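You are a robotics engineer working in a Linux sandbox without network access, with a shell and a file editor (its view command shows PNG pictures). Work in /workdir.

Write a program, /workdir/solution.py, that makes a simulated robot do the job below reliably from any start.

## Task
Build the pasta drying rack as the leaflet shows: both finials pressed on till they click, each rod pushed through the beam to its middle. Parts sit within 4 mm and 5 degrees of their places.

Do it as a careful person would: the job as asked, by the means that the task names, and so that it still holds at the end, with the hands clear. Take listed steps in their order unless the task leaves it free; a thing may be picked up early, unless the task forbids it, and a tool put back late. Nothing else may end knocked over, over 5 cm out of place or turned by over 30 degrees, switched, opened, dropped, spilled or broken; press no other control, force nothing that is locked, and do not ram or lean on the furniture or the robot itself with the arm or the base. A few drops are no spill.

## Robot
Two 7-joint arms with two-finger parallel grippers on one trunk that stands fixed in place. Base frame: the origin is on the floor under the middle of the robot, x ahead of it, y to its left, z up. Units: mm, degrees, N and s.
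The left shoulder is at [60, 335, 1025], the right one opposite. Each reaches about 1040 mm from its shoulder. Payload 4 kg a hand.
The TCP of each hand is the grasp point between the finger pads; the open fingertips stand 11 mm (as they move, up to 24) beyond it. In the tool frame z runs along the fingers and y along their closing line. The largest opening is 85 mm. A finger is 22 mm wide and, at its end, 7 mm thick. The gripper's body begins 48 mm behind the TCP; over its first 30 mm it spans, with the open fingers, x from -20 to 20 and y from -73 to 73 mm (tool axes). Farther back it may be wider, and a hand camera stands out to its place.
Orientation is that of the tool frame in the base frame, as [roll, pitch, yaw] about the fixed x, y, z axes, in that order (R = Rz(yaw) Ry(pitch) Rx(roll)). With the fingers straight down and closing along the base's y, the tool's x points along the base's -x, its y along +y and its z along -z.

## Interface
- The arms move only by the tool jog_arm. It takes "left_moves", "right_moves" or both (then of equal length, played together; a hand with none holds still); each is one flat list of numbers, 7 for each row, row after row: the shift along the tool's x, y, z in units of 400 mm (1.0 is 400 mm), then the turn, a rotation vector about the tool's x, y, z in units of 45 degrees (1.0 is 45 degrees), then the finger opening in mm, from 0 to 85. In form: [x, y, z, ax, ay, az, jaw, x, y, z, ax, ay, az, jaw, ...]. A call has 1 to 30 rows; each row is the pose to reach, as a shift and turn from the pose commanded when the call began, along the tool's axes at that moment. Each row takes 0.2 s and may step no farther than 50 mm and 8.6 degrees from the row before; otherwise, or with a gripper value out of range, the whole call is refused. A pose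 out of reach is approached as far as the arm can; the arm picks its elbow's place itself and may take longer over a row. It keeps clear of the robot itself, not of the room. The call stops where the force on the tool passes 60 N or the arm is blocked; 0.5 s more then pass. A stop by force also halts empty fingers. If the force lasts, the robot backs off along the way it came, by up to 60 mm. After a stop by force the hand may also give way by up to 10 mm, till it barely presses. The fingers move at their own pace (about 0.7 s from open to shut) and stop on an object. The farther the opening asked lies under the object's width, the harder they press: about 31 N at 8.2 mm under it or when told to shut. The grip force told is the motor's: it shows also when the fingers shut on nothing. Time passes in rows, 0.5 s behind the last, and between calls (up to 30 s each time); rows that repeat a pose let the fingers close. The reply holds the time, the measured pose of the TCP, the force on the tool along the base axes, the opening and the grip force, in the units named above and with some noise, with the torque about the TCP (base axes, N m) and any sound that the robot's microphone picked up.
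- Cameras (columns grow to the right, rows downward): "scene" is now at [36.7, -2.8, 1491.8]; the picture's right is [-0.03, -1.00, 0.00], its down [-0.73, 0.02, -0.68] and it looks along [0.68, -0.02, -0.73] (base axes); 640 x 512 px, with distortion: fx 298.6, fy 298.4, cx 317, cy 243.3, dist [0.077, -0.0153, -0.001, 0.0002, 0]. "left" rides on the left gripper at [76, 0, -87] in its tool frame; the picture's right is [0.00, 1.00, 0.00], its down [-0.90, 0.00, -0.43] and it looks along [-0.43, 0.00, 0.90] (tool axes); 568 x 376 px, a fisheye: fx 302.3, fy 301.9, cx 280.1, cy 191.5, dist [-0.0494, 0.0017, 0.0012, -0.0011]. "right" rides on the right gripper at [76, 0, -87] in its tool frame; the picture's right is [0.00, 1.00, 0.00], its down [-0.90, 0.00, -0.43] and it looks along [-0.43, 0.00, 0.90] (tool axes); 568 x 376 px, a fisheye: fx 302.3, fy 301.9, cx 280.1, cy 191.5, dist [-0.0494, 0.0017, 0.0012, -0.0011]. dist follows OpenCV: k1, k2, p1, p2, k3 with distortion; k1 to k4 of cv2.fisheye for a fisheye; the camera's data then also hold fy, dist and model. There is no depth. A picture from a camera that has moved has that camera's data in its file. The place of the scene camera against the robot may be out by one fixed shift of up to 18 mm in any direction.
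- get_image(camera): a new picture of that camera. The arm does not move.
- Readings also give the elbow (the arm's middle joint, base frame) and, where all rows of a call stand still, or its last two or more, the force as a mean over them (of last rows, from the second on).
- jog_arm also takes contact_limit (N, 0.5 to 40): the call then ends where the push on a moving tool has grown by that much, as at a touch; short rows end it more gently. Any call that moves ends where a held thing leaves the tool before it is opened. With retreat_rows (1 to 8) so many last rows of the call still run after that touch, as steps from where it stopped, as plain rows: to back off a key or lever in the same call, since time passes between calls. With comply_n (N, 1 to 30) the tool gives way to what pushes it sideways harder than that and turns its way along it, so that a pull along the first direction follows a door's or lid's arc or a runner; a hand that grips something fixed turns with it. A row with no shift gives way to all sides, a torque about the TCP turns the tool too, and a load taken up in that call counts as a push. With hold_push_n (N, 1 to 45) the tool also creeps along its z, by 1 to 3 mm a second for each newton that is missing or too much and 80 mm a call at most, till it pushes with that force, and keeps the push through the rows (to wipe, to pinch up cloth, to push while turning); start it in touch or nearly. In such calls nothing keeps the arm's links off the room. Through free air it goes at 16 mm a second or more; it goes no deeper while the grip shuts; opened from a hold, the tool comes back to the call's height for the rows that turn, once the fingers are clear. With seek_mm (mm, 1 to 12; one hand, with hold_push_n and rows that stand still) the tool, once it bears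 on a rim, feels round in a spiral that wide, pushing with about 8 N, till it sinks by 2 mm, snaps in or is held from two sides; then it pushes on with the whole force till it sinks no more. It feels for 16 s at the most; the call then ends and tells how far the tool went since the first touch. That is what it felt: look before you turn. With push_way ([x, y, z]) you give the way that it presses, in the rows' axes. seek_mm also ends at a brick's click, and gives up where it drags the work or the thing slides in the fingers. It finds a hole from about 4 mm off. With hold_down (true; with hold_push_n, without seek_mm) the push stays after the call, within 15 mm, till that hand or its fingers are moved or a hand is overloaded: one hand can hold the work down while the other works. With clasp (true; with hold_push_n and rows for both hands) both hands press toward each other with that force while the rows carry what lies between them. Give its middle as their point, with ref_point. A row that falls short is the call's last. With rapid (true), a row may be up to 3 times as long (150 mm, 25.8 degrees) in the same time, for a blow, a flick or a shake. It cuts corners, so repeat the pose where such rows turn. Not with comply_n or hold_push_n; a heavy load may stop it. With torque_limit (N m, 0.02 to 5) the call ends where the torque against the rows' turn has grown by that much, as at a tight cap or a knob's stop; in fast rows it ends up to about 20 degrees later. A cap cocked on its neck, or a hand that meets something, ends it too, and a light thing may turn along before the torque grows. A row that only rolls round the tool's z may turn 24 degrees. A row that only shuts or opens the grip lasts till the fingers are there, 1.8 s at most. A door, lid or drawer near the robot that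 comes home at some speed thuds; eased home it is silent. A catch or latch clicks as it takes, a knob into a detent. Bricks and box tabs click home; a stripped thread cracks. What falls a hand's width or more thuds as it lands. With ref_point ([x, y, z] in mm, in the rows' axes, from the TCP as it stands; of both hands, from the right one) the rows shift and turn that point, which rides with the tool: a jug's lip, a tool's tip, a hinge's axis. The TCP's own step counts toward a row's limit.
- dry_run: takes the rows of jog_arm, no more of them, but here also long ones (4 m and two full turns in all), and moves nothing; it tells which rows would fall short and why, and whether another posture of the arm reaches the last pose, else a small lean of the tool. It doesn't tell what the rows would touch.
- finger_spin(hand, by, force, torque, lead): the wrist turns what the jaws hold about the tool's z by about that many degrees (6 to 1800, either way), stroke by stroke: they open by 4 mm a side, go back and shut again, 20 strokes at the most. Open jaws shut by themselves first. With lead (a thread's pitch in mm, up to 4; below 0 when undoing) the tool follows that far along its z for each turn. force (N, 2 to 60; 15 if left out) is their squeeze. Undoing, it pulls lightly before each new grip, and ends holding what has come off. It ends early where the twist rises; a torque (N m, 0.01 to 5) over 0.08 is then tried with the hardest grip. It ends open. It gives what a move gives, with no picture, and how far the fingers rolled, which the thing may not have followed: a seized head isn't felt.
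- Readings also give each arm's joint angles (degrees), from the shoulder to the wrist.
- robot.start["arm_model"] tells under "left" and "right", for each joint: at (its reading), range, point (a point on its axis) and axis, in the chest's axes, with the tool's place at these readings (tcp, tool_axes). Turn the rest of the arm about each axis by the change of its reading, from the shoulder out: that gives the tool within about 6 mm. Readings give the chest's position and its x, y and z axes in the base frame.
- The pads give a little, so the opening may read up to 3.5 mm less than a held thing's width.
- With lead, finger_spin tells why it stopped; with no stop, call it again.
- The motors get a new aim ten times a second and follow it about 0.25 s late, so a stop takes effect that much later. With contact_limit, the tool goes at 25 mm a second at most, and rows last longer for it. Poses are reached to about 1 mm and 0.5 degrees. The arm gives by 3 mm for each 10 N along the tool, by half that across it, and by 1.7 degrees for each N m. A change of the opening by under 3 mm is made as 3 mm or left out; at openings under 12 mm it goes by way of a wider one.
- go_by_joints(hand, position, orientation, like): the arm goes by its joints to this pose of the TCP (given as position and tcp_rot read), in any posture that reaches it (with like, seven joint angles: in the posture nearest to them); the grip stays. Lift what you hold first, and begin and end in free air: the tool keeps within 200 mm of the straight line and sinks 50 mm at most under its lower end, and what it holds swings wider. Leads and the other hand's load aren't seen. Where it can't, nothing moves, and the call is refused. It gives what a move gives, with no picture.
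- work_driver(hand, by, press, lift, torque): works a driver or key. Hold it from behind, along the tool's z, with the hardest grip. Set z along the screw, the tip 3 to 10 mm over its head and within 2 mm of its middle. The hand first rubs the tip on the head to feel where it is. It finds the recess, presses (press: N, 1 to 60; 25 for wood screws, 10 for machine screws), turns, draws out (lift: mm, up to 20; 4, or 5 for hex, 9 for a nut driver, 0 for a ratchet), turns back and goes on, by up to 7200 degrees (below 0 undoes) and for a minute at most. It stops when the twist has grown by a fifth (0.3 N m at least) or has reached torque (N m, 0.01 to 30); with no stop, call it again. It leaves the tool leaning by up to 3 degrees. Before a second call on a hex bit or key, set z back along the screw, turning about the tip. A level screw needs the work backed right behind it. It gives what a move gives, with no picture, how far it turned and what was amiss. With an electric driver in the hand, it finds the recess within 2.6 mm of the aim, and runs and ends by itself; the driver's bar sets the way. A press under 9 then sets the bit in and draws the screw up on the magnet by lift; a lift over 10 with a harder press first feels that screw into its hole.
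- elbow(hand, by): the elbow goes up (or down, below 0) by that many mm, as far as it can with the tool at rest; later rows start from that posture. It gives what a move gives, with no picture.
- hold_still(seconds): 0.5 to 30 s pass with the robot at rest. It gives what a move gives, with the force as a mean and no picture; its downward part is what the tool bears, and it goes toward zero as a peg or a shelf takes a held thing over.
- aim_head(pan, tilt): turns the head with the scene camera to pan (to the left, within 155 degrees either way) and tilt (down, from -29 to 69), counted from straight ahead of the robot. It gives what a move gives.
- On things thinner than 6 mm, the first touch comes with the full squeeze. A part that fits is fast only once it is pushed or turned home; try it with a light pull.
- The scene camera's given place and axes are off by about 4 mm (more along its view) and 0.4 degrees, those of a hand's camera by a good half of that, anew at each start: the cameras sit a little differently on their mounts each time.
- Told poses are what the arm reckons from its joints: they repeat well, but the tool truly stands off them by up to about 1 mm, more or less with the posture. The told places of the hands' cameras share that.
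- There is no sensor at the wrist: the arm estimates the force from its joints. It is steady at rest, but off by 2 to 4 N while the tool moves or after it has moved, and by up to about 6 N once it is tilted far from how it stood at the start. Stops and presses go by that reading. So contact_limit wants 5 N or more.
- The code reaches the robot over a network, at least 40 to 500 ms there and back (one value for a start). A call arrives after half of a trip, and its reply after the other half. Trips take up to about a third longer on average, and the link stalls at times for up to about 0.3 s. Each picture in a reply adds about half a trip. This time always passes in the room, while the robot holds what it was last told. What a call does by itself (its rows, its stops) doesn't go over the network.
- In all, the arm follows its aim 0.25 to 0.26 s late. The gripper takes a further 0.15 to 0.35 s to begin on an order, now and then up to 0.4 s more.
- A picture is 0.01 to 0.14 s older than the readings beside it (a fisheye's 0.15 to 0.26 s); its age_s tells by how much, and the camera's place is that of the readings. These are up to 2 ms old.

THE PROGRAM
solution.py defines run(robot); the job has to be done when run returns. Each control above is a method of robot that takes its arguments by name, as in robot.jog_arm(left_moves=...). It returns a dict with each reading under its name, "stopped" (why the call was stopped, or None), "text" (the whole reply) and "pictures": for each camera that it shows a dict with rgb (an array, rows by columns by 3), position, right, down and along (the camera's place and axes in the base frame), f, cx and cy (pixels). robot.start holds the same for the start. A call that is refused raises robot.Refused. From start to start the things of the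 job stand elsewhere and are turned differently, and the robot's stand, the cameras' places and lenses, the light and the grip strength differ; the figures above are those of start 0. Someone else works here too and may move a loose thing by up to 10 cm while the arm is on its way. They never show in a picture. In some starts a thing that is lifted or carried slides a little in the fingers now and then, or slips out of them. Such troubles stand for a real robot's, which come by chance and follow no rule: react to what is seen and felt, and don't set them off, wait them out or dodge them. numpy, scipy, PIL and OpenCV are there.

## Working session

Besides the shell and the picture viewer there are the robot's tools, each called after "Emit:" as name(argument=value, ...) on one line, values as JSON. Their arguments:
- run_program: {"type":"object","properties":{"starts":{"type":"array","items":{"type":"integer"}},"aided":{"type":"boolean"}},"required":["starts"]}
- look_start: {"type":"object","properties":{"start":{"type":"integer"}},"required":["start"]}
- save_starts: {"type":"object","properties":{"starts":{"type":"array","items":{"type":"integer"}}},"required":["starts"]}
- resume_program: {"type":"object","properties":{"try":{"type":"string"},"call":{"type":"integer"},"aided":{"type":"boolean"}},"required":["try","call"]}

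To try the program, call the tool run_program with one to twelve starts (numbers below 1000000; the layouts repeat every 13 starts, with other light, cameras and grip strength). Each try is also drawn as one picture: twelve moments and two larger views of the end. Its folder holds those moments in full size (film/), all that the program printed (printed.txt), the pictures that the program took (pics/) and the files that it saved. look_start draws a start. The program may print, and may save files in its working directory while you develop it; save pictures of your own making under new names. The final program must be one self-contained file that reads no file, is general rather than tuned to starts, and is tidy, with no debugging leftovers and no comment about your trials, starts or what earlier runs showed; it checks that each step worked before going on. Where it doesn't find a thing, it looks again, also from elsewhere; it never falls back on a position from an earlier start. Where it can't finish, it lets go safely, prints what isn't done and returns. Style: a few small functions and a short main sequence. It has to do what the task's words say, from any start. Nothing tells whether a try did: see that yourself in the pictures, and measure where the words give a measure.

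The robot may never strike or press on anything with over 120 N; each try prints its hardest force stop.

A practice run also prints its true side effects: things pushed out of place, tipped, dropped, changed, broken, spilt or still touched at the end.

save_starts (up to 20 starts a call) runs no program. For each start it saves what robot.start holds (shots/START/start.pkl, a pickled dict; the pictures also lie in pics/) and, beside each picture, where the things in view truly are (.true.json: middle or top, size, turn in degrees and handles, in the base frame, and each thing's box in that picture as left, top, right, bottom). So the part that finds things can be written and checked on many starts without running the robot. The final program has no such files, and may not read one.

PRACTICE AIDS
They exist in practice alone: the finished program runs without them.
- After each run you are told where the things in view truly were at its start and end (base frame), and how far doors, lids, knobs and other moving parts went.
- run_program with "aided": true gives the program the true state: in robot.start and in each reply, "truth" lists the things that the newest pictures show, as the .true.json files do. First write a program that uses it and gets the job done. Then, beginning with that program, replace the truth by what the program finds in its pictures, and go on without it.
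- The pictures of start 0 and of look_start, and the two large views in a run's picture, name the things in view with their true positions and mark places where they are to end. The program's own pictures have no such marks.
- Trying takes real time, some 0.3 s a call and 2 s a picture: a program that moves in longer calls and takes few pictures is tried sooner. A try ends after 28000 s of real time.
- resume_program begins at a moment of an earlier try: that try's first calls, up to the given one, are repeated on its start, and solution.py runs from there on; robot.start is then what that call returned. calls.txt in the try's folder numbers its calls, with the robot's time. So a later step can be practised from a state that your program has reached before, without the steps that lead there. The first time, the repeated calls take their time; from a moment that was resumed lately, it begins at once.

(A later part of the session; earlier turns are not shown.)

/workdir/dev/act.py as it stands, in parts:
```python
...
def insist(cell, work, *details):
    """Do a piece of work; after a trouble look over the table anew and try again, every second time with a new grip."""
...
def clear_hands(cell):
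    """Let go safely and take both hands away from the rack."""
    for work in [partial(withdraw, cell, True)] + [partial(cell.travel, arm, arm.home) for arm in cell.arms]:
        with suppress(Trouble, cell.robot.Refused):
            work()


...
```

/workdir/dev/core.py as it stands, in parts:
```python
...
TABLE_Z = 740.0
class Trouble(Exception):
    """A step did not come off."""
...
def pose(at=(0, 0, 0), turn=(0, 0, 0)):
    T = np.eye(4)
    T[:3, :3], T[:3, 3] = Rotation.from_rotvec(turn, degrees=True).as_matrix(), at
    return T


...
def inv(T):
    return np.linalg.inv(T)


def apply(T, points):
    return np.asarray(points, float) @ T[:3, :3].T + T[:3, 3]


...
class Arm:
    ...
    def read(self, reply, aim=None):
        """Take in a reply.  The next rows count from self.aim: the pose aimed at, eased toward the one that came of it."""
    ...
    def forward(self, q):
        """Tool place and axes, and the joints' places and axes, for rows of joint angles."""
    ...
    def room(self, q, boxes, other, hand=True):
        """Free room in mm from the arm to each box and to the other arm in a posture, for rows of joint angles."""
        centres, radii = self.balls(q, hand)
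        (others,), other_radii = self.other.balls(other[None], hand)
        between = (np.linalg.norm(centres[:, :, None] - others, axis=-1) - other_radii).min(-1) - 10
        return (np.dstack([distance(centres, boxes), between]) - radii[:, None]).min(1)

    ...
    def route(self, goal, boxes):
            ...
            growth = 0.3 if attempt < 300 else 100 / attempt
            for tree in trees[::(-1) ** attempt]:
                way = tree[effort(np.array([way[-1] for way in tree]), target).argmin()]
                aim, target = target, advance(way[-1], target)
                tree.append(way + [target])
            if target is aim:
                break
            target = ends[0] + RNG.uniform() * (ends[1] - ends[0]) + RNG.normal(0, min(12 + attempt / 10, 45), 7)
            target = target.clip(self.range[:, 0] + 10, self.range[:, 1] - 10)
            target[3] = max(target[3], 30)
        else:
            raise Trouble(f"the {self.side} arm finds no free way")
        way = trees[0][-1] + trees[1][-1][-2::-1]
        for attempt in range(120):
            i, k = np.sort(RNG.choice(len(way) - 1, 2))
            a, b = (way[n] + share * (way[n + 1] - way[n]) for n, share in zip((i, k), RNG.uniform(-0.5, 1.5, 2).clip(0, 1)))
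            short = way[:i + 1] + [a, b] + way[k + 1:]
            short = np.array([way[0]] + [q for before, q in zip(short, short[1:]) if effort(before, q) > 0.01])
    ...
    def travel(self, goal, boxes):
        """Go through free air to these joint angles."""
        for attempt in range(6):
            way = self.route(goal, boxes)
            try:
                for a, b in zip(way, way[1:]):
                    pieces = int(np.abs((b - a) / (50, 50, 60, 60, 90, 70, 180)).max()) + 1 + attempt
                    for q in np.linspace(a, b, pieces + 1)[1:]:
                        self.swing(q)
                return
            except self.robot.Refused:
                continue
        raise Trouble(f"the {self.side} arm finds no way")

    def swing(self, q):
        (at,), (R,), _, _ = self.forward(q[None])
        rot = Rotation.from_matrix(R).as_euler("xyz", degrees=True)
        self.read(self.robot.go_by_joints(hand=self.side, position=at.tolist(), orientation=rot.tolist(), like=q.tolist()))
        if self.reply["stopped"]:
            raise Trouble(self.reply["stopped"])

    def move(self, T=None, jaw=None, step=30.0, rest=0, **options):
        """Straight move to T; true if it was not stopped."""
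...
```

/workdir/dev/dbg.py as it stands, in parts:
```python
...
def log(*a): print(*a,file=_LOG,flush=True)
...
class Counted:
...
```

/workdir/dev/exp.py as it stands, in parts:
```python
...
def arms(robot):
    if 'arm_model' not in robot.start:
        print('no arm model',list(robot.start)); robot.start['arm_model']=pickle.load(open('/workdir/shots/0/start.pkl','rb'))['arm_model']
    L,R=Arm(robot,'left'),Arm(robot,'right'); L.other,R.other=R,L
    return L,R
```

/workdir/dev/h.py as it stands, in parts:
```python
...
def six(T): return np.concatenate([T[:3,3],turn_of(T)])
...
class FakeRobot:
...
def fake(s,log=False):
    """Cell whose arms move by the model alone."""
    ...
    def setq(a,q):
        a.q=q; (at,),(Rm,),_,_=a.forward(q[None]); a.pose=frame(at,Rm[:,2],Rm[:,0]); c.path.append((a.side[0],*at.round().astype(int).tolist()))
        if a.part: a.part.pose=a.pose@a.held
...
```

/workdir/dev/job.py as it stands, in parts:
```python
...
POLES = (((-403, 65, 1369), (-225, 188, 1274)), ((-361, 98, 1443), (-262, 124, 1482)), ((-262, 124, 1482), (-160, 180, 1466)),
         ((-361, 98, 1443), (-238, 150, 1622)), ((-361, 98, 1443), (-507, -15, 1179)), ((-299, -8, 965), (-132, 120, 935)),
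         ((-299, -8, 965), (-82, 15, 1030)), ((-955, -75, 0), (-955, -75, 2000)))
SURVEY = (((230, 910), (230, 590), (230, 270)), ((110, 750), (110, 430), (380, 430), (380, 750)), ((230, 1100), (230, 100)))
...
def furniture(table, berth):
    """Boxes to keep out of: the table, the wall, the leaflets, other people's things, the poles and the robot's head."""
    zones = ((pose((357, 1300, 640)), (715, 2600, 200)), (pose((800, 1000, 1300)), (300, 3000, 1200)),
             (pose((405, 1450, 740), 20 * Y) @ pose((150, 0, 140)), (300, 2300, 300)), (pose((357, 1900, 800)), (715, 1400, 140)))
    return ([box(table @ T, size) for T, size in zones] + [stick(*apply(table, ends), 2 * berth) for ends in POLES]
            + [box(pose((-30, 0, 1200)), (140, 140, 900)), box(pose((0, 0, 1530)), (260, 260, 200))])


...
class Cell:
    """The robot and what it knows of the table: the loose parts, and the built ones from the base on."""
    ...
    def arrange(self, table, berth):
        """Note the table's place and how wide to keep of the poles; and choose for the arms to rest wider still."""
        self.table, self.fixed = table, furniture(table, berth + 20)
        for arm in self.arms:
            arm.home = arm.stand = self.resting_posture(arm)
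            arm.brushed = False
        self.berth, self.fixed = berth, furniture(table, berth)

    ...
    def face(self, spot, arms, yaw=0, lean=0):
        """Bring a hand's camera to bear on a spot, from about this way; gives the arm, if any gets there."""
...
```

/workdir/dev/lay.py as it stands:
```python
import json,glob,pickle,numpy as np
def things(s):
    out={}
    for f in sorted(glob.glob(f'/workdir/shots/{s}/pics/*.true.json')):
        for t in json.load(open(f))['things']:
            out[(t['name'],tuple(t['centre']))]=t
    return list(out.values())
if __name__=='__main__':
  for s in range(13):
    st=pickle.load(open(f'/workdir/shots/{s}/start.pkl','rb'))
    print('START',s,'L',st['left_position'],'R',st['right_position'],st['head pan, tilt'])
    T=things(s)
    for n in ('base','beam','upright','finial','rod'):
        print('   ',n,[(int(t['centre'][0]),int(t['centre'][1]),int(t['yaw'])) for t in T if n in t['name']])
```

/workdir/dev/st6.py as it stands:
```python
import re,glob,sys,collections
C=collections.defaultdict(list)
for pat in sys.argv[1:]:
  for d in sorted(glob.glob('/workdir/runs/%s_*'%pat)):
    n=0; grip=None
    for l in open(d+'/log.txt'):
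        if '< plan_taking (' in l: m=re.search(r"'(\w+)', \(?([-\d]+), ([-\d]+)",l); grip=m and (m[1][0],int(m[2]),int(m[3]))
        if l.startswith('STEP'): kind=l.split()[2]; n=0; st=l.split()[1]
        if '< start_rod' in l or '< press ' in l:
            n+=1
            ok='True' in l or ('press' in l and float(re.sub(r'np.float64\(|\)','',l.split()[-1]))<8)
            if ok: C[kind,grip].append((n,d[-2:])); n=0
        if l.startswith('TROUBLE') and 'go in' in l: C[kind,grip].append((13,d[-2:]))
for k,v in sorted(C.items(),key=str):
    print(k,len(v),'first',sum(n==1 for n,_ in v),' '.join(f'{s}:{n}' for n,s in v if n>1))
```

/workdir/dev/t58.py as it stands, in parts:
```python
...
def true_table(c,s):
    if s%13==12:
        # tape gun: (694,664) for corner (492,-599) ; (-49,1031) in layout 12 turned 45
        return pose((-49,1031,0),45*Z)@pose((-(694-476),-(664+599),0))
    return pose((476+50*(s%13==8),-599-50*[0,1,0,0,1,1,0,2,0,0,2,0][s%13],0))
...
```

```bash
cd /workdir/dev; cat > t64.py <<'E'
from h import *
from t58 import true_table
c=fake(78); R=c.arms[1]; print(R.range.T); print(R.points, R.axes, R.zero)
E
python t64.py; cat ../runs/036_start78/calls.txt | cut -c1-330 | head -14
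```

```text
[[-175. -126. -175.    2. -175. -117. -175.]
 [ 175.  126.  175.  145.  175.  117.  175.]]
[[  59.9 -329.9  896.4]
 [  63.6 -326.  1024.8]
 [ 167.1 -415.7 1184.6]
 [ 262.5 -506.8 1348.6]
 [ 399.6 -350.1 1360.8]
 [ 470.9 -271.9 1364.9]
 [ 471.  -271.9 1197.4]] [[ 0.    0.    1.  ]
 [-0.69 -0.72  0.  ]
 [-0.47  0.45 -0.76]
 [-0.58  0.49  0.65]
 [-0.68 -0.74 -0.04]
 [-0.74  0.68 -0.  ]
 [-0.    0.    1.  ]] [136.43 -40.55  87.75  89.02  40.64  92.2  132.35]
1 1.4 s aim_head
2 2.5 s hold_still
3 2.6 s get_image
4 8.5 s go_by_joints
5 11.0 s go_by_joints
6 12.5 s go_by_joints
7 15.2 s go_by_joints
8 24.4 s go_by_joints
9 47.0 s go_by_joints
10 54.7 s go_by_joints
11 56.3 s go_by_joints
12 62.2 s go_by_joints
13 63.4 s go_by_joints
14 66.0 s go_by_joints
```

View /workdir/runs/036_start78/film/02_8s.png

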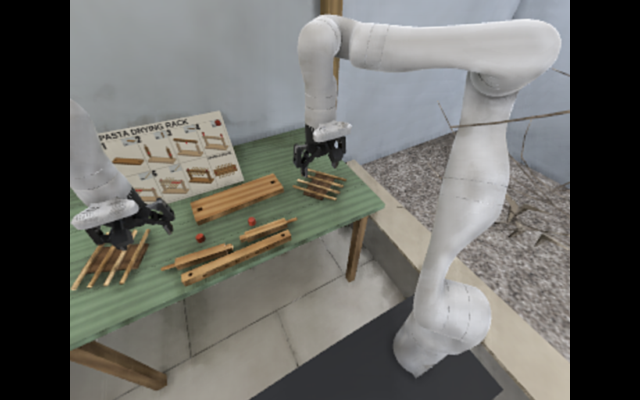

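View /workdir/runs/036_start78/film/04_15s.png

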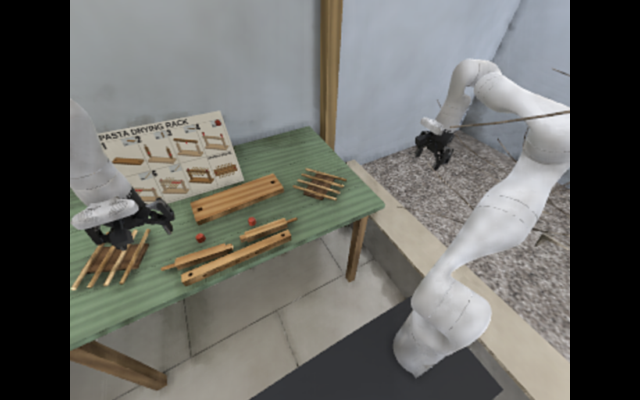

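```bash
cd /workdir; grep -n -B14 -A8 'finds no way' runs/036_start77/log.txt | cut -c1-290 | head -60; python dev/st6.py 031 036
```

```text
467-   269.1 r gbj [145.7, 38.0, 960.0] F[1.6, 1.1, 1.0] w85.2/0.1 q[54, 16, 2, 115, -38, 59, -30] dq 2  
468-   273.7 r gbj [277.3, -168.7, 1113.9] F[0.3, -0.7, 0.8] w85.2/0.2 q[62, -18, 18, 110, 6, 73, 45] dq 0  
469-  EXC swing Refused it found no way there; nothing moved
470-   277.4 r gbj [236.3, -293.3, 1080.1] F[0.6, -1.1, -0.3] w85.2/0.0 q[61, -31, 25, 119, 14, 82, 95] dq 0  
471-  EXC swing Refused it found no way there; nothing moved
472-   279.5 r gbj [218.1, -329.4, 1064.3] F[0.2, 0.5, -0.4] w85.2/0.0 q[61, -35, 27, 122, 16, 85, 111] dq 0  
473-   281.3 r gbj [197.4, -361.4, 1047.9] F[0.3, -0.1, 0.2] w85.2/0.1 q[61, -39, 29, 125, 19, 88, 127] dq 0  
474-  EXC swing Refused it found no way there; nothing moved
475-   282.8 r gbj [191.8, -369.1, 1043.9] F[-0.5, 0.3, -0.2] w85.2/0.1 q[62, -40, 30, 126, 19, 89, 131] dq 0  
476-   283.9 r gbj [187.5, -376.5, 1038.9] F[0.4, -0.3, 0.0] w85.2/0.1 q[62, -41, 31, 126, 20, 89, 135] dq 0  
477-  EXC swing Refused it found no way there; nothing moved
478-   285.2 r gbj [185.6, -379.4, 1036.9] F[1.3, -0.2, -0.3] w85.2/0.0 q[62, -42, 31, 127, 20, 90, 136] dq 0  
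479-  EXC swing Refused it found no way there; nothing moved
480-  EXC swing Refused it found no way there; nothing moved
481:TROUBLE Trouble the right arm finds no way ['fetch', 'grip_part', 'travel', 'travel']
482-  > withdraw
483-   293.5 l gbj [270.7, 725.0, 1070.6] F[1.1, -2.6, -1.6] w44.9/0.1 q[-76, 20, -15, 79, 0, 82, -49] dq 3  
484-   299.2 l gbj [158.0, 744.5, 1079.9] F[1.3, -0.9, -0.8] w44.9/0.0 q[-67, 16, 13, 82, -3, 83, -145] dq 1  
485-   300.7 l move [158.1, 744.6, 1079.8] F[1.0, -0.6, -0.8] w84.8/0.0 q[-67, 16, 13, 82, -3, 83, -145]   
486-     look v23
487-   305.4 l gbj [278.5, 651.7, 1039.2] F[-1.4, 1.3, -0.3] w84.8/0.1 q[-19, 25, 57, 87, -18, 89, -149] dq 0  
488-   308.5 l gbj [383.7, 516.8, 1079.7] F[-1.0, 0.8, -1.0] w84.8/0.1 q[30, 34, 101, 92, -34, 94, -154] dq 0  
489-     look v24
('beam', ('l', -10, 30)) 2 first 2 
('beam', ('l', -10, 45)) 3 first 3 
('beam', ('r', -10, 10)) 11 first 11 
('beam', ('r', -10, 30)) 1 first 1 
('beam', ('r', -10, 45)) 5 first 5 
('finial', ('l', 0, 35)) 28 first 28 
('finial', ('r', 0, 35)) 17 first 17 
('finial', ('r', 0, 48)) 1 first 1 
('rod', ('l', -72, 47)) 15 first 9 63:2 63:3 63:3 64:5 68:2 81:3
('rod', ('l', -72, 54)) 67 first 57 63:3 63:3 63:3 64:3 68:3 68:3 68:3 69:2 69:3 73:2
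('rod', ('l', 54, 45)) 1 first 1 
('rod', ('l', 55, 25)) 9 first 4 64:3 64:5 64:3 64:3 64:3
('rod', ('l', 57, 8)) 1 first 0 77:4
('rod', ('r', -72, 47)) 35 first 32 66:5 71:2 72:2
('rod', ('r', -72, 54)) 34 first 27 62:2 62:3 66:2 66:3 69:5 71:2 74:2
('rod', ('r', 54, 45)) 3 first 2 81:2
('rod', ('r', 55, 25)) 13 first 4 62:5 62:2 65:13 65:3 65:5 65:5 73:7 75:2 75:13
('upright', ('l', -15, 32)) 8 first 8 
('upright', ('l', -15, 45)) 16 first 12 66:2 67:2 79:2 83:2
('upright', ('r', -15, 32)) 13 first 12 72:3
('upright', ('r', -15, 45)) 7 first 6 70:2
```

```bash
cd /workdir; grep -n 'STEP\|EXC' runs/036_start75/log.txt | cut -c1-200
```

```text
145:STEP 0 upright 16
164:  EXC swing Refused it found no way there; nothing moved
193:STEP 1 upright 43
242:STEP 2 beam 71
293:STEP 3 finial 101
367:STEP 4 finial 130
441:STEP 5 rod 159
491:STEP 6 rod 188
542:STEP 7 rod 218
591:STEP 8 rod 246
641:STEP 9 rod 275
723:STEP 10 rod 321
740:  EXC swing Refused it found no way there; nothing moved
742:  EXC swing Refused it found no way there; nothing moved
825:STEP 11 rod 382
908:STEP 12 rod 429
1113:STEP 12 rod 557
1184:STEP 13 finish 597
```

```bash
cd /workdir; sed -n 908,1010p runs/036_start75/log.txt | grep -v ' gbj ' | sed 's/ q\[[^]]*\]//; s/, /,/g; s/  */ /g' | cut -c1-190
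```

```text
STEP 12 rod 429
 > plan_taking
 < plan_taking ('right',(55,25,0),[689.9,-541.1,756.0,0.0,0.0,17.6],[0.0,0.0,0.0],'')
 852.1 r move [743.0,-524.1,808.0] F[-1.9,-1.6,0.1] w27.7/0.0 e[0.9,-0.1,-0.1,-0.0,0.2,0.0] 
 look v76
 > refine
 fit v76 rod s4 share 0.99 d[0.1,2.0,0.3,0.0,-0.0,0.2] at [690.0,-539.1,756.3] 0.0s
 fit v76 rod s4 share 0.99 d[-0.2,1.7,3.6,0.1,-0.4,0.3] at [689.7,-539.3,759.6] 0.0s
 fit v76 rod s4 share 1.00 d[0.1,2.0,0.3,0.0,-0.0,0.2] at [690.0,-539.1,756.3] 0.0s
 fit v76 rod s4 share 0.59 d[1.1,2.5,0.1,0.0,-0.0,-0.3] at [691.0,-538.5,746.1] 0.0s
 < refine (np.float64(0.99),True,[690.0,-539.0,756.0,0.0,-0.0,18.0])
 855.4 r move [742.8,-521.8,808.0] F[-1.0,-2.1,0.4] w27.7/0.1 e[0.6,-0.3,0.1,0.0,0.3,0.2] 
 857.9 r move [743.0,-522.2,769.7] F[-1.2,-0.6,2.2] w27.7/0.1 e[0.6,0.2,0.4,-0.1,0.3,0.2] cl 
 859.5 r move [742.8,-522.2,770.2] F[-0.9,-0.5,1.8] w11.5/35.2 
 861.5 r move [741.9,-521.2,859.4] F[-0.7,0.1,-0.2] w11.5/34.7 e[-0.2,-1.1,0.3,-0.1,-0.1,-0.3] 
 868.4 r move [652.1,-184.8,990.8] F[-1.9,-1.1,1.0] w11.5/35.2 e[-0.1,0.3,0.6,-0.1,0.1,-0.1] 
 look v77
 fit v77 base+5 s2 share 0.90 d[0.5,-0.3,1.3,0.1,-0.1,-0.1] at [780.6,-63.6,754.8] 0.2s
 fit v77 base+5 s6 share 0.90 d[0.5,-0.3,1.4,0.1,-0.2,-0.1] at [780.7,-63.6,754.9] 0.2s
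 fit v77 rod s7 share 0.89 d[-0.4,-0.3,-0.1,0.1,-0.8,-0.1] at [600.0,-165.1,980.2] 0.0s
 > line_up
 872.6 r move [683.6,-166.1,944.7] F[-1.5,-2.8,1.2] w11.5/34.8 e[0.1,0.8,0.4,0.1,-0.1,-0.0] 
 look v78
 fit v78 base+5 s2 share 0.80 d[-0.7,-0.8,1.5,0.1,-0.1,-0.0] at [779.9,-64.4,755.0] 0.1s
 fit v78 base+5 s6 share 0.82 d[-0.7,-0.8,1.5,0.1,-0.1,-0.0] at [779.9,-64.4,755.0] 0.1s
 fit v78 rod s7 share 0.87 d[0.2,0.0,0.4,0.0,-1.4,-0.1] at [631.1,-146.3,934.3] 0.0s
 876.0 r move [687.3,-168.3,946.0] F[-0.6,-0.9,0.9] w11.5/34.7 e[0.3,0.7,-0.3,0.3,-0.0,0.2] 
 > start_rod
 877.7 r move [701.3,-170.6,945.2] F[-2.5,-1.1,-0.1] w11.5/34.8 e[-1.1,0.0,0.5,0.2,-0.2,0.2] cl 
 look v79
 fit v79 beam+2 s1 share 0.81 d[0.2,0.3,0.3,0.1,2.1,0.4] at [786.3,-66.4,933.6] 0.1s
 < start_rod False
 881.2 r move [682.8,-166.1,946.3] F[-0.7,-0.8,0.3] w11.5/35.3 e[0.3,-0.3,-0.0,-0.2,-0.0,-0.0] 
 > line_up
 882.3 r move [683.1,-166.5,946.1] F[-0.9,-1.2,0.8] w11.5/34.8 e[0.6,0.1,0.2,-0.3,-0.0,-0.0] 
 look v80
 fit v80 base+5 s2 share 0.88 d[0.2,0.2,1.4,0.1,-0.1,-0.0] at [780.1,-64.2,754.9] 0.2s
 fit v80 base+5 s6 share 0.87 d[0.2,0.2,1.6,0.1,-0.1,-0.0] at [780.2,-64.2,755.1] 0.1s
 fit v80 rod s7 share 0.92 d[0.0,-0.0,-0.6,0.0,0.5,-0.0] at [631.4,-146.0,934.4] 0.0s
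 885.8 r move [687.4,-167.2,945.5] F[-0.3,-2.3,-0.1] w11.5/34.5 e[-0.3,0.1,-0.2,-0.1,0.0,0.2] 
 > start_rod
 887.5 r move [701.9,-170.5,945.0] F[-3.4,0.4,-0.1] w11.5/35.3 e[-0.7,0.0,0.3,-0.1,-0.1,0.1] cl 
 look v81
 fit v81 beam+2 s1 share 0.82 d[0.3,0.2,0.2,0.1,1.8,0.3] at [785.4,-66.2,933.6] 0.1s
 < start_rod False
 891.0 r move [683.1,-166.0,946.3] F[-0.9,-1.3,-0.2] w11.5/34.6 e[0.5,-0.4,-0.6,-0.1,0.1,0.1] 
 > line_up
 892.1 r move [682.4,-166.9,946.8] F[-0.3,-0.7,-0.3] w11.5/34.3 e[-0.1,0.3,-0.3,-0.1,0.0,0.2] 
 look v82
 fit v82 base+5 s2 share 0.86 d[-0.4,-0.4,1.3,0.0,-0.3,-0.1] at [779.8,-64.6,754.8] 0.1s
 fit v82 base+5 s6 share 0.86 d[-0.3,-0.4,1.4,0.0,-0.4,-0.1] at [779.8,-64.6,754.9] 0.1s
 fit v82 rod s7 share 0.85 d[0.3,0.0,0.5,-0.0,-1.3,0.0] at [630.5,-146.8,936.4] 0.0s
 895.7 r move [681.1,-167.1,946.7] F[-0.8,-0.5,0.5] w11.5/34.8 e[0.4,0.2,-0.2,0.2,0.1,0.0] 
 look v83
 fit v83 base+5 s2 share 0.90 d[0.1,0.1,1.4,0.1,-0.3,0.1] at [779.8,-64.5,754.9] 0.1s
 fit v83 base+5 s6 share 0.90 d[0.1,0.1,1.5,0.1,-0.4,0.1] at [779.9,-64.5,755.0] 0.1s
 fit v83 rod s7 share 0.77 d[-1.5,-0.0,-1.1,-0.0,0.4,0.1] at [628.1,-146.0,934.5] 0.0s
 899.2 r move [687.9,-168.6,946.6] F[-1.5,-0.7,-0.1] w11.5/34.3 e[0.4,-0.0,-0.1,0.3,-0.2,0.0] 
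 > start_rod
 901.0 r move [701.2,-171.7,946.7] F[-3.4,-1.2,-0.3] w11.5/34.1 e[-0.9,-0.3,-0.6,0.3,-0.1,-0.1] cl 
 look v84
 fit v84 beam+2 s1 share 0.83 d[0.4,0.3,0.7,0.0,2.7,0.6] at [787.3,-66.7,933.9] 0.1s
 < start_rod False
 904.4 r move [683.6,-167.8,946.4] F[-0.7,-2.2,-0.5] w11.5/34.3 e[0.9,0.3,0.2,-0.1,0.3,0.0] 
 > line_up
 905.5 r move [683.4,-165.6,943.8] F[-0.6,-0.6,0.2] w11.5/34.6 e[0.1,-0.2,0.1,-0.1,0.3,-0.1] 
 look v85
 fit v85 base+5 s2 share 0.88 d[-0.1,0.2,1.1,0.1,-0.1,0.1] at [779.7,-64.3,754.6] 0.1s
 fit v85 base+5 s6 share 0.88 d[-0.1,0.2,1.1,0.1,-0.1,0.1] at [779.7,-64.3,754.6] 0.2s
 fit v85 rod s7 share 0.90 d[1.7,-0.0,0.2,0.0,-0.1,-0.0] at [631.8,-145.4,932.6] 0.0s
 908.9 r move [687.7,-166.6,943.0] F[-1.8,-2.5,0.2] w11.5/34.8 e[0.2,0.5,0.3,0.1,0.0,0.1] 
 > start_rod
 910.6 r move [701.3,-169.6,943.8] F[-5.0,-1.9,-0.3] w11.5/34.5 e[-0.6,-0.3,-0.6,0.1,0.1,0.2] cl 
 look v86
 fit v86 beam+2 s1 share 0.80 d[0.2,0.3,0.8,0.0,2.2,0.4] at [786.3,-66.0,933.8] 0.1s
 < start_rod False
 914.0 r move [682.9,-165.5,943.5] F[-0.9,-1.8,0.3] w11.5/34.9 e[0.5,0.3,-0.1,-0.4,-0.1,-0.0] 
 > line_up
 915.2 r move [682.3,-167.6,944.5] F[-1.1,-1.4,-0.2] w11.5/35.0 e[0.4,0.2,-0.1,-0.4,-0.2,0.0] 
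 look v87
 fit v87 base+5 s2 share 0.86 d[-0.2,-0.3,1.3,0.1,-0.1,-0.0] at [779.5,-64.6,754.8] 0.1s
 fit v87 base+5 s6 share 0.86 d[-0.2,-0.3,1.4,0.1,-0.2,-0.0] at [779.5,-64.6,754.9] 0.1s
 fit v87 rod s7 share 0.90 d[-0.0,-0.0,-0.2,0.0,0.3,-0.0] at [630.6,-147.3,933.6] 0.0s
 918.7 r move [686.8,-169.0,944.6] F[-1.1,-1.5,0.9] w11.5/34.7 e[0.4,0.1,-0.1,0.1,0.2,0.1] 
 > start_rod
 920.4 r move [701.1,-171.7,944.2] F[-2.7,1.2,0.9] w11.5/34.8 e[-0.4,-0.5,0.4,0.2,0.0,0.0] cl 
 look v88
 fit v88 beam+2 s1 share 0.82 d[0.3,-0.7,0.7,0.1,2.1,0.4] at [785.5,-67.6,933.9] 0.1s
 < start_rod False
 923.8 r move [681.2,-167.8,944.5] F[0.8,-1.2,-0.6] w11.5/34.7 e[-0.2,0.3,-0.5,0.1,0.2,0.1] 
 > line_up
 924.9 r move [682.5,-164.7,946.0] F[-1.1,-2.0,0.7] w11.5/35.2 e[0.1,-0.3,0.1,-0.0,-0.1,-0.4] 
 look v89
 fit v89 base+5 s2 share 0.89 d[0.1,-0.2,1.3,0.1,-0.3,-0.0] at [779.6,-64.8,754.8] 0.1s
 fit v89 base+5 s6 share 0.89 d[0.2,-0.1,1.4,0.2,-0.4,-0.0] at [779.7,-64.8,754.9] 0.1s
 fit v89 rod s7 share 0.94 d[0.0,-0.0,-0.3,0.0,0.2,-0.0] at [630.6,-145.0,934.7] 0.0s
 928.3 r move [686.9,-166.7,944.3] F[-0.9,-1.8,0.4] w11.5/34.8 e[-0.1,0.6,0.7,-0.2,-0.0,-0.3] 
 > start_rod
 930.0 r move [700.9,-169.7,945.3] F[-5.0,-1.7,0.0] w11.5/34.6 e[-0.4,-0.3,-0.1,0.2,-0.1,-0.2] cl 
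```

```bash
cd /workdir/dev; mkdir -p old/v7; cp core.py parts.py vision.py job.py act.py old/v7/; python - <<'E'
import re
def sub(f,a,b):
    s=open(f).read(); assert s.count(a)==1,(f,a,s.count(a)); open(f,'w').write(s.replace(a,b))
sub('job.py','''    """Boxes to keep out of: the table, the wall, the leaflets, other people's things, the poles and the robot's head."""
''','''    """Boxes to keep out of: the table, the wall, the leaflets, other people's things, the tree, the poles and the robot's head."""
''')
sub('job.py','''(pose((357, 1900, 800)), (715, 1400, 140)))''','''(pose((357, 1900, 800)), (715, 1400, 140)),
             (pose((-400, -520, 1000)), (1000, 1000, 2000)))''')
sub('core.py','''self.range[:, 0] + 10, self.range[:, 1] - 10)
            target[3]''','''self.range[:, 0] + 2, self.range[:, 1] - 2)
            target[3]''')
E
cat > t62.py <<'E'
from h import *
from t58 import true_table
for s in map(int,sys.argv[1:]):
    c=fake(s); TT=true_table(c,s); poles=furniture(TT,0)[4:13]; R=c.arms[1]; t=time.time()
    for a in c.arms: a.stand=a.q; a.jaw=85
    near=[]; Q=[]
    def swing(q,a):
        if a is R: near.extend(a.room(np.linspace(a.q,q,25),poles,a.other.q)[:,:9]); Q.append(q.round().astype(int).tolist())
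        c.setq(a,q)
    for a in c.arms: a.swing=lambda q,a=a:swing(q,a)
    r0=R.room(R.q[None],c.fixed,c.arms[0].q)[0]; q0=R.q
    c.arrange(c.table,25); note=''
    try:
        for spot in SURVEY[0]:
            a=c.face(c.table@pose((*spot,TABLE_Z+30)),c.arms); note+=a.side[0] if a else '-'
    except Trouble as e: note+=' FAIL '+str(r0.round())+str(q0)
    near=np.array(near)
    if not len(near) or near.min()<5 or 'FAIL' in note or time.time()-t>6:
        print(s,s%13,six(inv(TT)@c.table)[:2].round(),'model %d'%r0.min(),'start %s min %s'%(near[0].round(),near.min(0).round()) if len(near) else '',note,'%.0fs'%(time.time()-t),flush=True)
        if os.environ.get('V'): print(Q)
E
V=1 python t62.py 78 78 78 78 70 71 43 0
```

```text
78 0 [ 9. -1.] model -57 start [ 47. -23.  80.  56. 110. 110. 207. 215. 593.] min [ 44. -23.  62.  49.  62.  64.  64.  61. 569.] llr 4s
[[149, -58, 97, 50, 34, 46, 91], [159, -51, 119, 38, 14, 68, 95], [164, -49, 127, 34, 7, 76, 102], [173, -32, 115, 65, -19, 105, 97], [166, -14, 124, 72, -18, 101, 73], [130, -10, 112, 95, -1, 96, 27], [94, -6, 99, 118, 16, 92, -18], [75, 1, 105, 114, 1, 86, -49], [53, 20, 107, 109, -15, 81, -95], [61, 38, 112, 109, -34, 88, -122], [50, 44, 98, 89, -55, 85, -135]]
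78 0 [ 9. -1.] model -57 start [ 47. -23.  80.  56. 110. 110. 207. 215. 593.] min [ 34. -32.  50.  43.  60.  66.  91.  74. 581.] lrr 4s
[[142, -51, 80, 85, 39, 98, 143], [156, -44, 115, 97, 56, 85, 141], [170, -36, 149, 110, 73, 72, 138], [169, -33, 150, 102, 75, 66, 133], [168, -28, 153, 92, 71, 50, 116], [144, -13, 124, 116, 56, 77, 121], [97, 4, 104, 102, 90, 13, 95], [50, 21, 84, 89, 124, -51, 70], [29, 36, 83, 89, 144, -87, 55], [69, 45, 75, 66, 138, -82, -7], [41, 44, 56, 54, 147, -91, 2], [13, 42, 38, 42, 155, -101, 12]]
78 0 [ 9. -1.] model -57 start [ 47. -23.  80.  56. 110. 110. 207. 215. 593.] min [  9. -23.  69.  52.  68.  69. 127.  74. 554.] llr 4s
[[134, -47, 85, 89, 34, 92, 124], [134, -48, 86, 89, 34, 90, 124], [173, -49, 104, 143, -18, 115, -32], [173, -29, 88, 143, 1, 115, 52], [169, -13, 97, 135, 9, 96, 84], [142, -10, 93, 108, 8, 93, 50], [115, -7, 90, 81, 7, 90, 17], [112, -7, 87, 79, 6, 93, 12], [81, 8, 88, 84, -9, 92, -31], [51, 24, 89, 88, -25, 91, -74], [39, 32, 88, 89, -32, 90, -98], [29, 40, 89, 89, -40, 90, -121], [50, 39, 91, 89, -49, 80, -139]]
78 0 [ 9. -1.] model -57 start [ 47. -23.  80.  56. 110. 110. 207. 215. 593.] min [ 31. -30.  60.  45.  65.  70. 127.  74. 581.] lrr 4s
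[[142, -52, 96, 71, 61, 66, 122], [162, -41, 117, 55, 34, 53, 129], [170, -35, 127, 47, 23, 47, 132], [167, -20, 124, 60, 46, 87, 110], [128, -7, 111, 70, 71, 41, 97], [89, 7, 98, 79, 97, -5, 84], [51, 21, 84, 89, 123, -51, 71], [29, 36, 83, 89, 144, -87, 55], [70, 49, 82, 66, 132, -85, -3], [42, 46, 62, 54, 142, -93, 5], [14, 43, 42, 42, 153, -102, 13]]
70 5 [ 4. 19.] model -112 start [-93.  17.  23.  33.  36.  38. 108. -10. 599.] min [-94.  16.  23.  31.  36.  38.  77. -16. 599.] lrr 3s
[[-46, 24, 2, 81, 1, 75, -133], [-45, 24, 3, 81, 1, 75, -133], [-42, 25, 0, 80, 0, 76, -133], [-21, 28, 19, 83, -11, 78, -130], [4, 28, 46, 86, -19, 79, -133], [20, 27, 63, 88, -24, 80, -136], [28, 28, 34, 79, -9, 75, 5], [37, 28, 5, 70, 6, 69, 145], [2, 43, 2, 36, -2, 101, 139]]
71 6 [19. -1.] model -117 start [-119.  -12.   14.   19.   41.   46.  134.   -2.  581.] min [-119.  -14.   14.   19.   41.   46.  106.   -6.  581.] llr 1s
[[-35, 25, 12, 83, -6, 72, -130], [-4, 29, 43, 84, -19, 79, -132], [26, 34, 73, 85, -32, 85, -133], [47, 34, 80, 87, -42, 74, -145]]
43 4 [ 4. 14.] model -86 start [-72.  24.  51.  36.  78.  85.  97.  -8. 608.] min [-72.  24.  51.  36.  78.  85.  62. -12. 608.] llr 1s
[[-32, 25, 18, 86, -8, 70, -129], [3, 27, 56, 94, -24, 71, -128], [41, 29, 94, 102, -30, 82, -122], [15, 45, 55, 44, -36, 103, -159]]
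0 0 [-3.  6.] model -44 start [-39.  44.  -6.   8.  19.  24. 109.  48. 571.] min [-39.  44.  -6.   8.  19.  24.  47.  44. 571.] llr 3s
[[-33, 5, 15, 94, -2, 84, -135], [-21, 7, 28, 94, -4, 88, -138], [-10, 9, 27, 98, -5, 89, -141], [4, 13, 30, 100, -7, 83, -147], [23, 36, 74, 83, -35, 87, -130], [15, 42, 46, 45, -29, 101, -143]]
```

```bash
cd /workdir/dev; python - <<'E'
def sub(f,a,b):
    s=open(f).read(); assert s.count(a)==1,(f,a,s.count(a)); open(f,'w').write(s.replace(a,b))
sub('core.py','''        """Go through free air to these joint angles."""
''','''        """Go through free air to these joint angles; where something is in the way, go back a step."""
''')
sub('core.py','''                    for q in np.linspace(a, b, pieces + 1)[1:]:
                        self.swing(q)
''','''                    for q in np.linspace(a, b, pieces + 1)[1:]:
                        before = self.q
                        if stop := self.swing(q):
                            with suppress(self.robot.Refused):
                                self.swing(before)
                            raise Trouble(stop)
''')
sub('core.py','''    def swing(self, q):
''','''    def swing(self, q):
        """One move by the joints; gives why it was stopped, if it was."""
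''')
sub('core.py','''        if self.reply["stopped"]:
            raise Trouble(self.reply["stopped"])

    def move''','''        return self.reply["stopped"]

    def move''')
E
cat mk.sh; sed -n 60,98p dbg.py
```

```text
#!/bin/sh
cd /workdir/dev && cat core.py parts.py vision.py job.py act.py dbg.py ${1:+$1.py} > ../solution.py
    c.place_rack(c.table@pose((315,590,753.5)))
    c.survey()
    return c

def truthline(truth):
    beam=[t for t in truth if t['name'].endswith('beam') and abs(t['centre'][2]-932)<4]; out=[]; xs=[]
    for t in truth:
        n=t['name'].split()[-1]
        if n=='rod' and beam and abs(t['centre'][2]-932)<3:
            a=heading(beam[0]['yaw']-90); a=a*np.sign(a[0]+1e-9); d=np.subtract(t['centre'],beam[0]['centre'])
            if abs(d@a)<20: xs.append('%.0f:%.1f'%(d@np.cross(Z,a),d@a)); continue
        if t['centre'][2]>775 and n in('beam','rod','finial','upright') and not(n=='upright' and beam) or n=='base':
            out.append(f"{n[:3]} {[int(v) for v in t['centre']]} {int(t['yaw'])} {t['tilt']}")
    return ' | '.join(out)+' X '+' '.join(xs)
_build_in=build_in
def build_in(cell,kind,seat):
    log('STEP',[s is seat for _,s in STEPS].index(True),kind.name,cell.robot.n)
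    try: return _build_in(cell,kind,seat)
    except (Trouble,cell.robot.Refused) as e: log('TROUBLE',type(e).__name__,str(e)[:200],[f.name for f in traceback.extract_tb(e.__traceback__) if f.name not in('new','call')][2:]); raise
def _note(name,after=None):
    old=globals()[name]
    def new(*a,**k):
        log('  >',name); out=old(*a,**k)
        if after: log('  <',name,after(out,a))
        return out
    globals()[name]=new
for _n in('nudge_rod','shift_rod','press_home','hand_over','put_down','slide_rod','line_up','withdraw'): _note(_n)
_note('sight_seated',lambda o,a:r1(six(o))); _note('start_rod',lambda o,a:o); _note('press',lambda o,a:o); _note('overlook',lambda o,a:(o.side,r1(six(inv(a[0].rack)@o.pose),0)))
_note('refine',lambda o,a:(round(o,2),a[1].lie is a[1].kind,r1(six(a[1].pose),0)))
_finish=finish
def finish(cell):
    log('STEP 13 finish',cell.robot.n)
    try: return _finish(cell)
    except (Trouble,cell.robot.Refused) as e: log('TROUBLE',type(e).__name__,str(e)[:200]); raise
_note('plan_taking',lambda o,a:o and (o.arm.side,o.grip,r1(six(o.at)),r1(turn_of(o.roll),0),"relay"*(a[2] is None)))
_wrap(Cell,'survey',lambda s,o,a,k:log('  SURVEY',r1(six(s.rack)),[(p.kind.name[:3],*r1(p.pose[:3,3],0)) for p in s.loose]))
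_run=run
def run(robot):
    robot=Counted(robot); _run(robot); log('END',robot.n)
```

```bash
cd /workdir/dev; cat > only.py <<'E'

def run(robot):
    robot=Counted(robot); cell=Cell(robot); insist(cell,Cell.survey); clear_hands(cell); log('END',robot.n)
E
sh mk.sh only; cd ..; python -c "import solution"; rm -f log.txt
```

```text
(no output)
```

Emit:
run_program(starts=[78])

```text
start 78: the program crashed; ended at 12 s after 7 calls; force stops 0; side effects: none; picture: runs/038_start78/film.png
truly, at the start (base frame, mm): pasta rack base middle [794.0, -82.0, 753.0], turned -87.0 degrees; rack upright middle [584.0, 108.0, 754.0], turned -97.0 degrees; rack upright middle [584.0, -137.0, 754.0], turned -92.0 degrees; rack beam middle [523.0, -16.0, 755.0], turned 90.0 degrees; drying rod middle [739.0, 395.0, 756.0], turned -112.0 degrees; drying rod middle [723.0, 356.0, 756.0], turned -112.0 degrees; drying rod middle [707.0, 318.0, 756.0], turned -112.0 degrees; drying rod middle [691.0, 279.0, 756.0], turned -112.0 degrees; drying rod middle [670.0, -365.0, 756.0], turned -52.0 degrees; drying rod middle [696.0, -398.0, 756.0], turned -52.0 degrees; drying rod middle [722.0, -431.0, 756.0], turned -52.0 degrees; drying rod middle [749.0, -464.0, 756.0], turned -52.0 degrees; rack finial middle [662.0, 90.0, 754.0], turned -144.0 degrees; rack finial middle [649.0, -90.0, 754.0], turned -161.0 degrees; rod rest middle [715.0, 337.0, 746.0], turned -112.0 degrees; rod rest middle [709.0, -414.0, 746.0], turned -52.0 degrees
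truly, at the end (base frame, mm): pasta rack base middle [794.0, -82.0, 753.0], turned -87.0 degrees; rack upright middle [584.0, 108.0, 754.0], turned -97.0 degrees; rack upright middle [584.0, -137.0, 754.0], turned -92.0 degrees; rack beam middle [523.0, -16.0, 755.0], turned 90.0 degrees; drying rod middle [739.0, 395.0, 756.0], turned -112.0 degrees; drying rod middle [723.0, 356.0, 756.0], turned -112.0 degrees; drying rod middle [707.0, 318.0, 756.0], turned -112.0 degrees; drying rod middle [691.0, 279.0, 756.0], turned -112.0 degrees; drying rod middle [670.0, -365.0, 756.0], turned -52.0 degrees; drying rod middle [696.0, -398.0, 756.0], turned -52.0 degrees; drying rod middle [722.0, -431.0, 756.0], turned -52.0 degrees; drying rod middle [749.0, -464.0, 756.0], turned -52.0 degrees; rack finial middle [662.0, 90.0, 754.0], turned -144.0 degrees; rack finial middle [649.0, -90.0, 754.0], turned -161.0 degrees; rod rest middle [715.0, 337.0, 746.0], turned -112.0 degrees
Trouble: stopped (right hand): the arm was blocked (upper arm on something outside); the commanded pose is now the measured one
Trouble: the right arm finds no free way
Trouble: the right arm finds no free way
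Trouble: the right arm finds no free way
Trouble: the right arm finds no free way
Trouble: the right arm finds no free way
Trouble: the right arm finds no free way
Traceback (most recent call last):
  File "solution.py", line 1452, in run
    robot=Counted(robot); cell=Cell(robot); insist(cell,Cell.survey); clear_hands(cell); log('END',robot.n)
                                            ~~~~~~^^^^^^^^^^^^^^^^^^
  File "solution.py", line 1329, in insist
    raise Trouble(last)
<run_path>.Trouble: the right arm finds no free way
```

```bash
cd /workdir; cut -c1-260 runs/038_start78/log.txt | head -20; cat runs/038_start78/calls.txt; ls runs/038_start78/film
```

```text
     fit v0 pads s3 share 0.84 d[0.3, -0.5, 1.9, -0.0, -0.0, 0.0] at [519.7, 157.9, 986.2] 0.0s
     fit v1 pads s3 share 0.86 d[2.6, 1.1, 4.0, -0.0, 0.0, 0.0] at [468.6, -271.1, 1051.5] 0.0s
     6.2 r gbj [460.2, -239.1, 1051.6] F[1.1, -1.5, -0.7] w85.1/0.0 q[140, -42, 88, 88, 37, 93, 130] dq 0  
     8.6 r gbj [608.5, -88.6, 1051.5] F[-0.9, -3.9, -2.5] w85.1/0.0 q[152, -50, 102, 74, 28, 65, 112] dq 3  
    10.4 r gbj [481.4, -119.7, 965.7] F[1.5, -1.1, 0.3] w85.1/0.0 q[162, -43, 123, 83, 15, 76, 128] dq 18 stopped (right hand): the arm was blocked (upper arm on something outside); the commanded pose is now the measured one {'the right upper arm leant on some
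    12.2 r gbj [608.8, -88.0, 1051.9] F[-0.8, -2.6, -0.9] w85.1/0.1 q[152, -52, 99, 74, 31, 66, 111] dq 2  {'hardest press of base, trunk or arm so far': '33 N', 'stops so far': 1}
  EXC survey Trouble stopped (right hand): the arm was blocked (upper arm on something outside); the commanded pose is now the measured one
  > withdraw
  EXC survey Trouble the right arm finds no free way
  > withdraw
  EXC survey Trouble the right arm finds no free way
  > withdraw
  EXC survey Trouble the right arm finds no free way
  > withdraw
  EXC survey Trouble the right arm finds no free way
  > withdraw
  EXC survey Trouble the right arm finds no free way
  > withdraw
  EXC survey Trouble the right arm finds no free way
1 1.4 s aim_head
2 2.5 s hold_still
3 2.5 s get_image
4 6.2 s go_by_joints
5 8.6 s go_by_joints
6 10.4 s go_by_joints
7 12.2 s go_by_joints
00_0s.png
01_0s.png
02_3s.png
03_3s.png
04_3s.png
05_3s.png
06_9s.png
07_9s.png
08_9s.png
09_9s.png
10_12s.png
11_12s.png
```

```bash
cd /workdir/dev; cat > t65.py <<'E'
from h import *
from t58 import true_table
c=fake(78); R=c.arms[1]; TT=true_table(c,78)
print(six(TT),six(c.table))
a,b=apply(TT,POLES[0]); tw=np.linspace(a,b,60)
def d(q):
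    _,_,P,_=R.forward(np.array([q],float)); P=P[0]
    L=np.linspace(P[1],P[3],85); D=np.linalg.norm(L[:,None]-tw,axis=-1); i,k=np.unravel_index(D.argmin(),D.shape)
    return round(D.min()),int(i*5),k,(tw[k]-L[i]).round()
for q in ([136,-41,88,89,41,92,132],[140,-42,88,88,37,93,130],[152,-50,102,74,28,65,112],[162,-43,123,83,15,76,128]): print(q,d(q))
for q1 in (165,170,173,175):
    print(q1,[d([q1,q2,120,80,0,0,0])[0] for q2 in range(-55,-20,5)])
E
python t65.py; grep -o "leant[^}]*" ../runs/038_start78/log.txt
```

```text
[ 476. -599.    0.    0.    0.    0.] [ 485. -600.    0.    0.    0.    0.]
[136, -41, 88, 89, 41, 92, 132] (37, 325, np.int64(45), array([-9., 28., 23.]))
[140, -42, 88, 88, 37, 93, 130] (36, 325, np.int64(49), array([-10.,  28.,  20.]))
[152, -50, 102, 74, 28, 65, 112] (54, 320, np.int64(59), array([-28.,  23.,  40.]))
[162, -43, 123, 83, 15, 76, 128] (34, 320, np.int64(59), array([-18., -27.,  12.]))
165 [92, 69, 49, 42, 51, 70, 89]
170 [103, 82, 66, 59, 65, 81, 98]
173 [110, 91, 76, 70, 74, 87, 104]
175 [116, 97, 83, 77, 80, 92, 108]
leant on something, up to 37 N': '', 'hardest press of base, trunk or arm so far': '33 N', 'stops so far': 1
```

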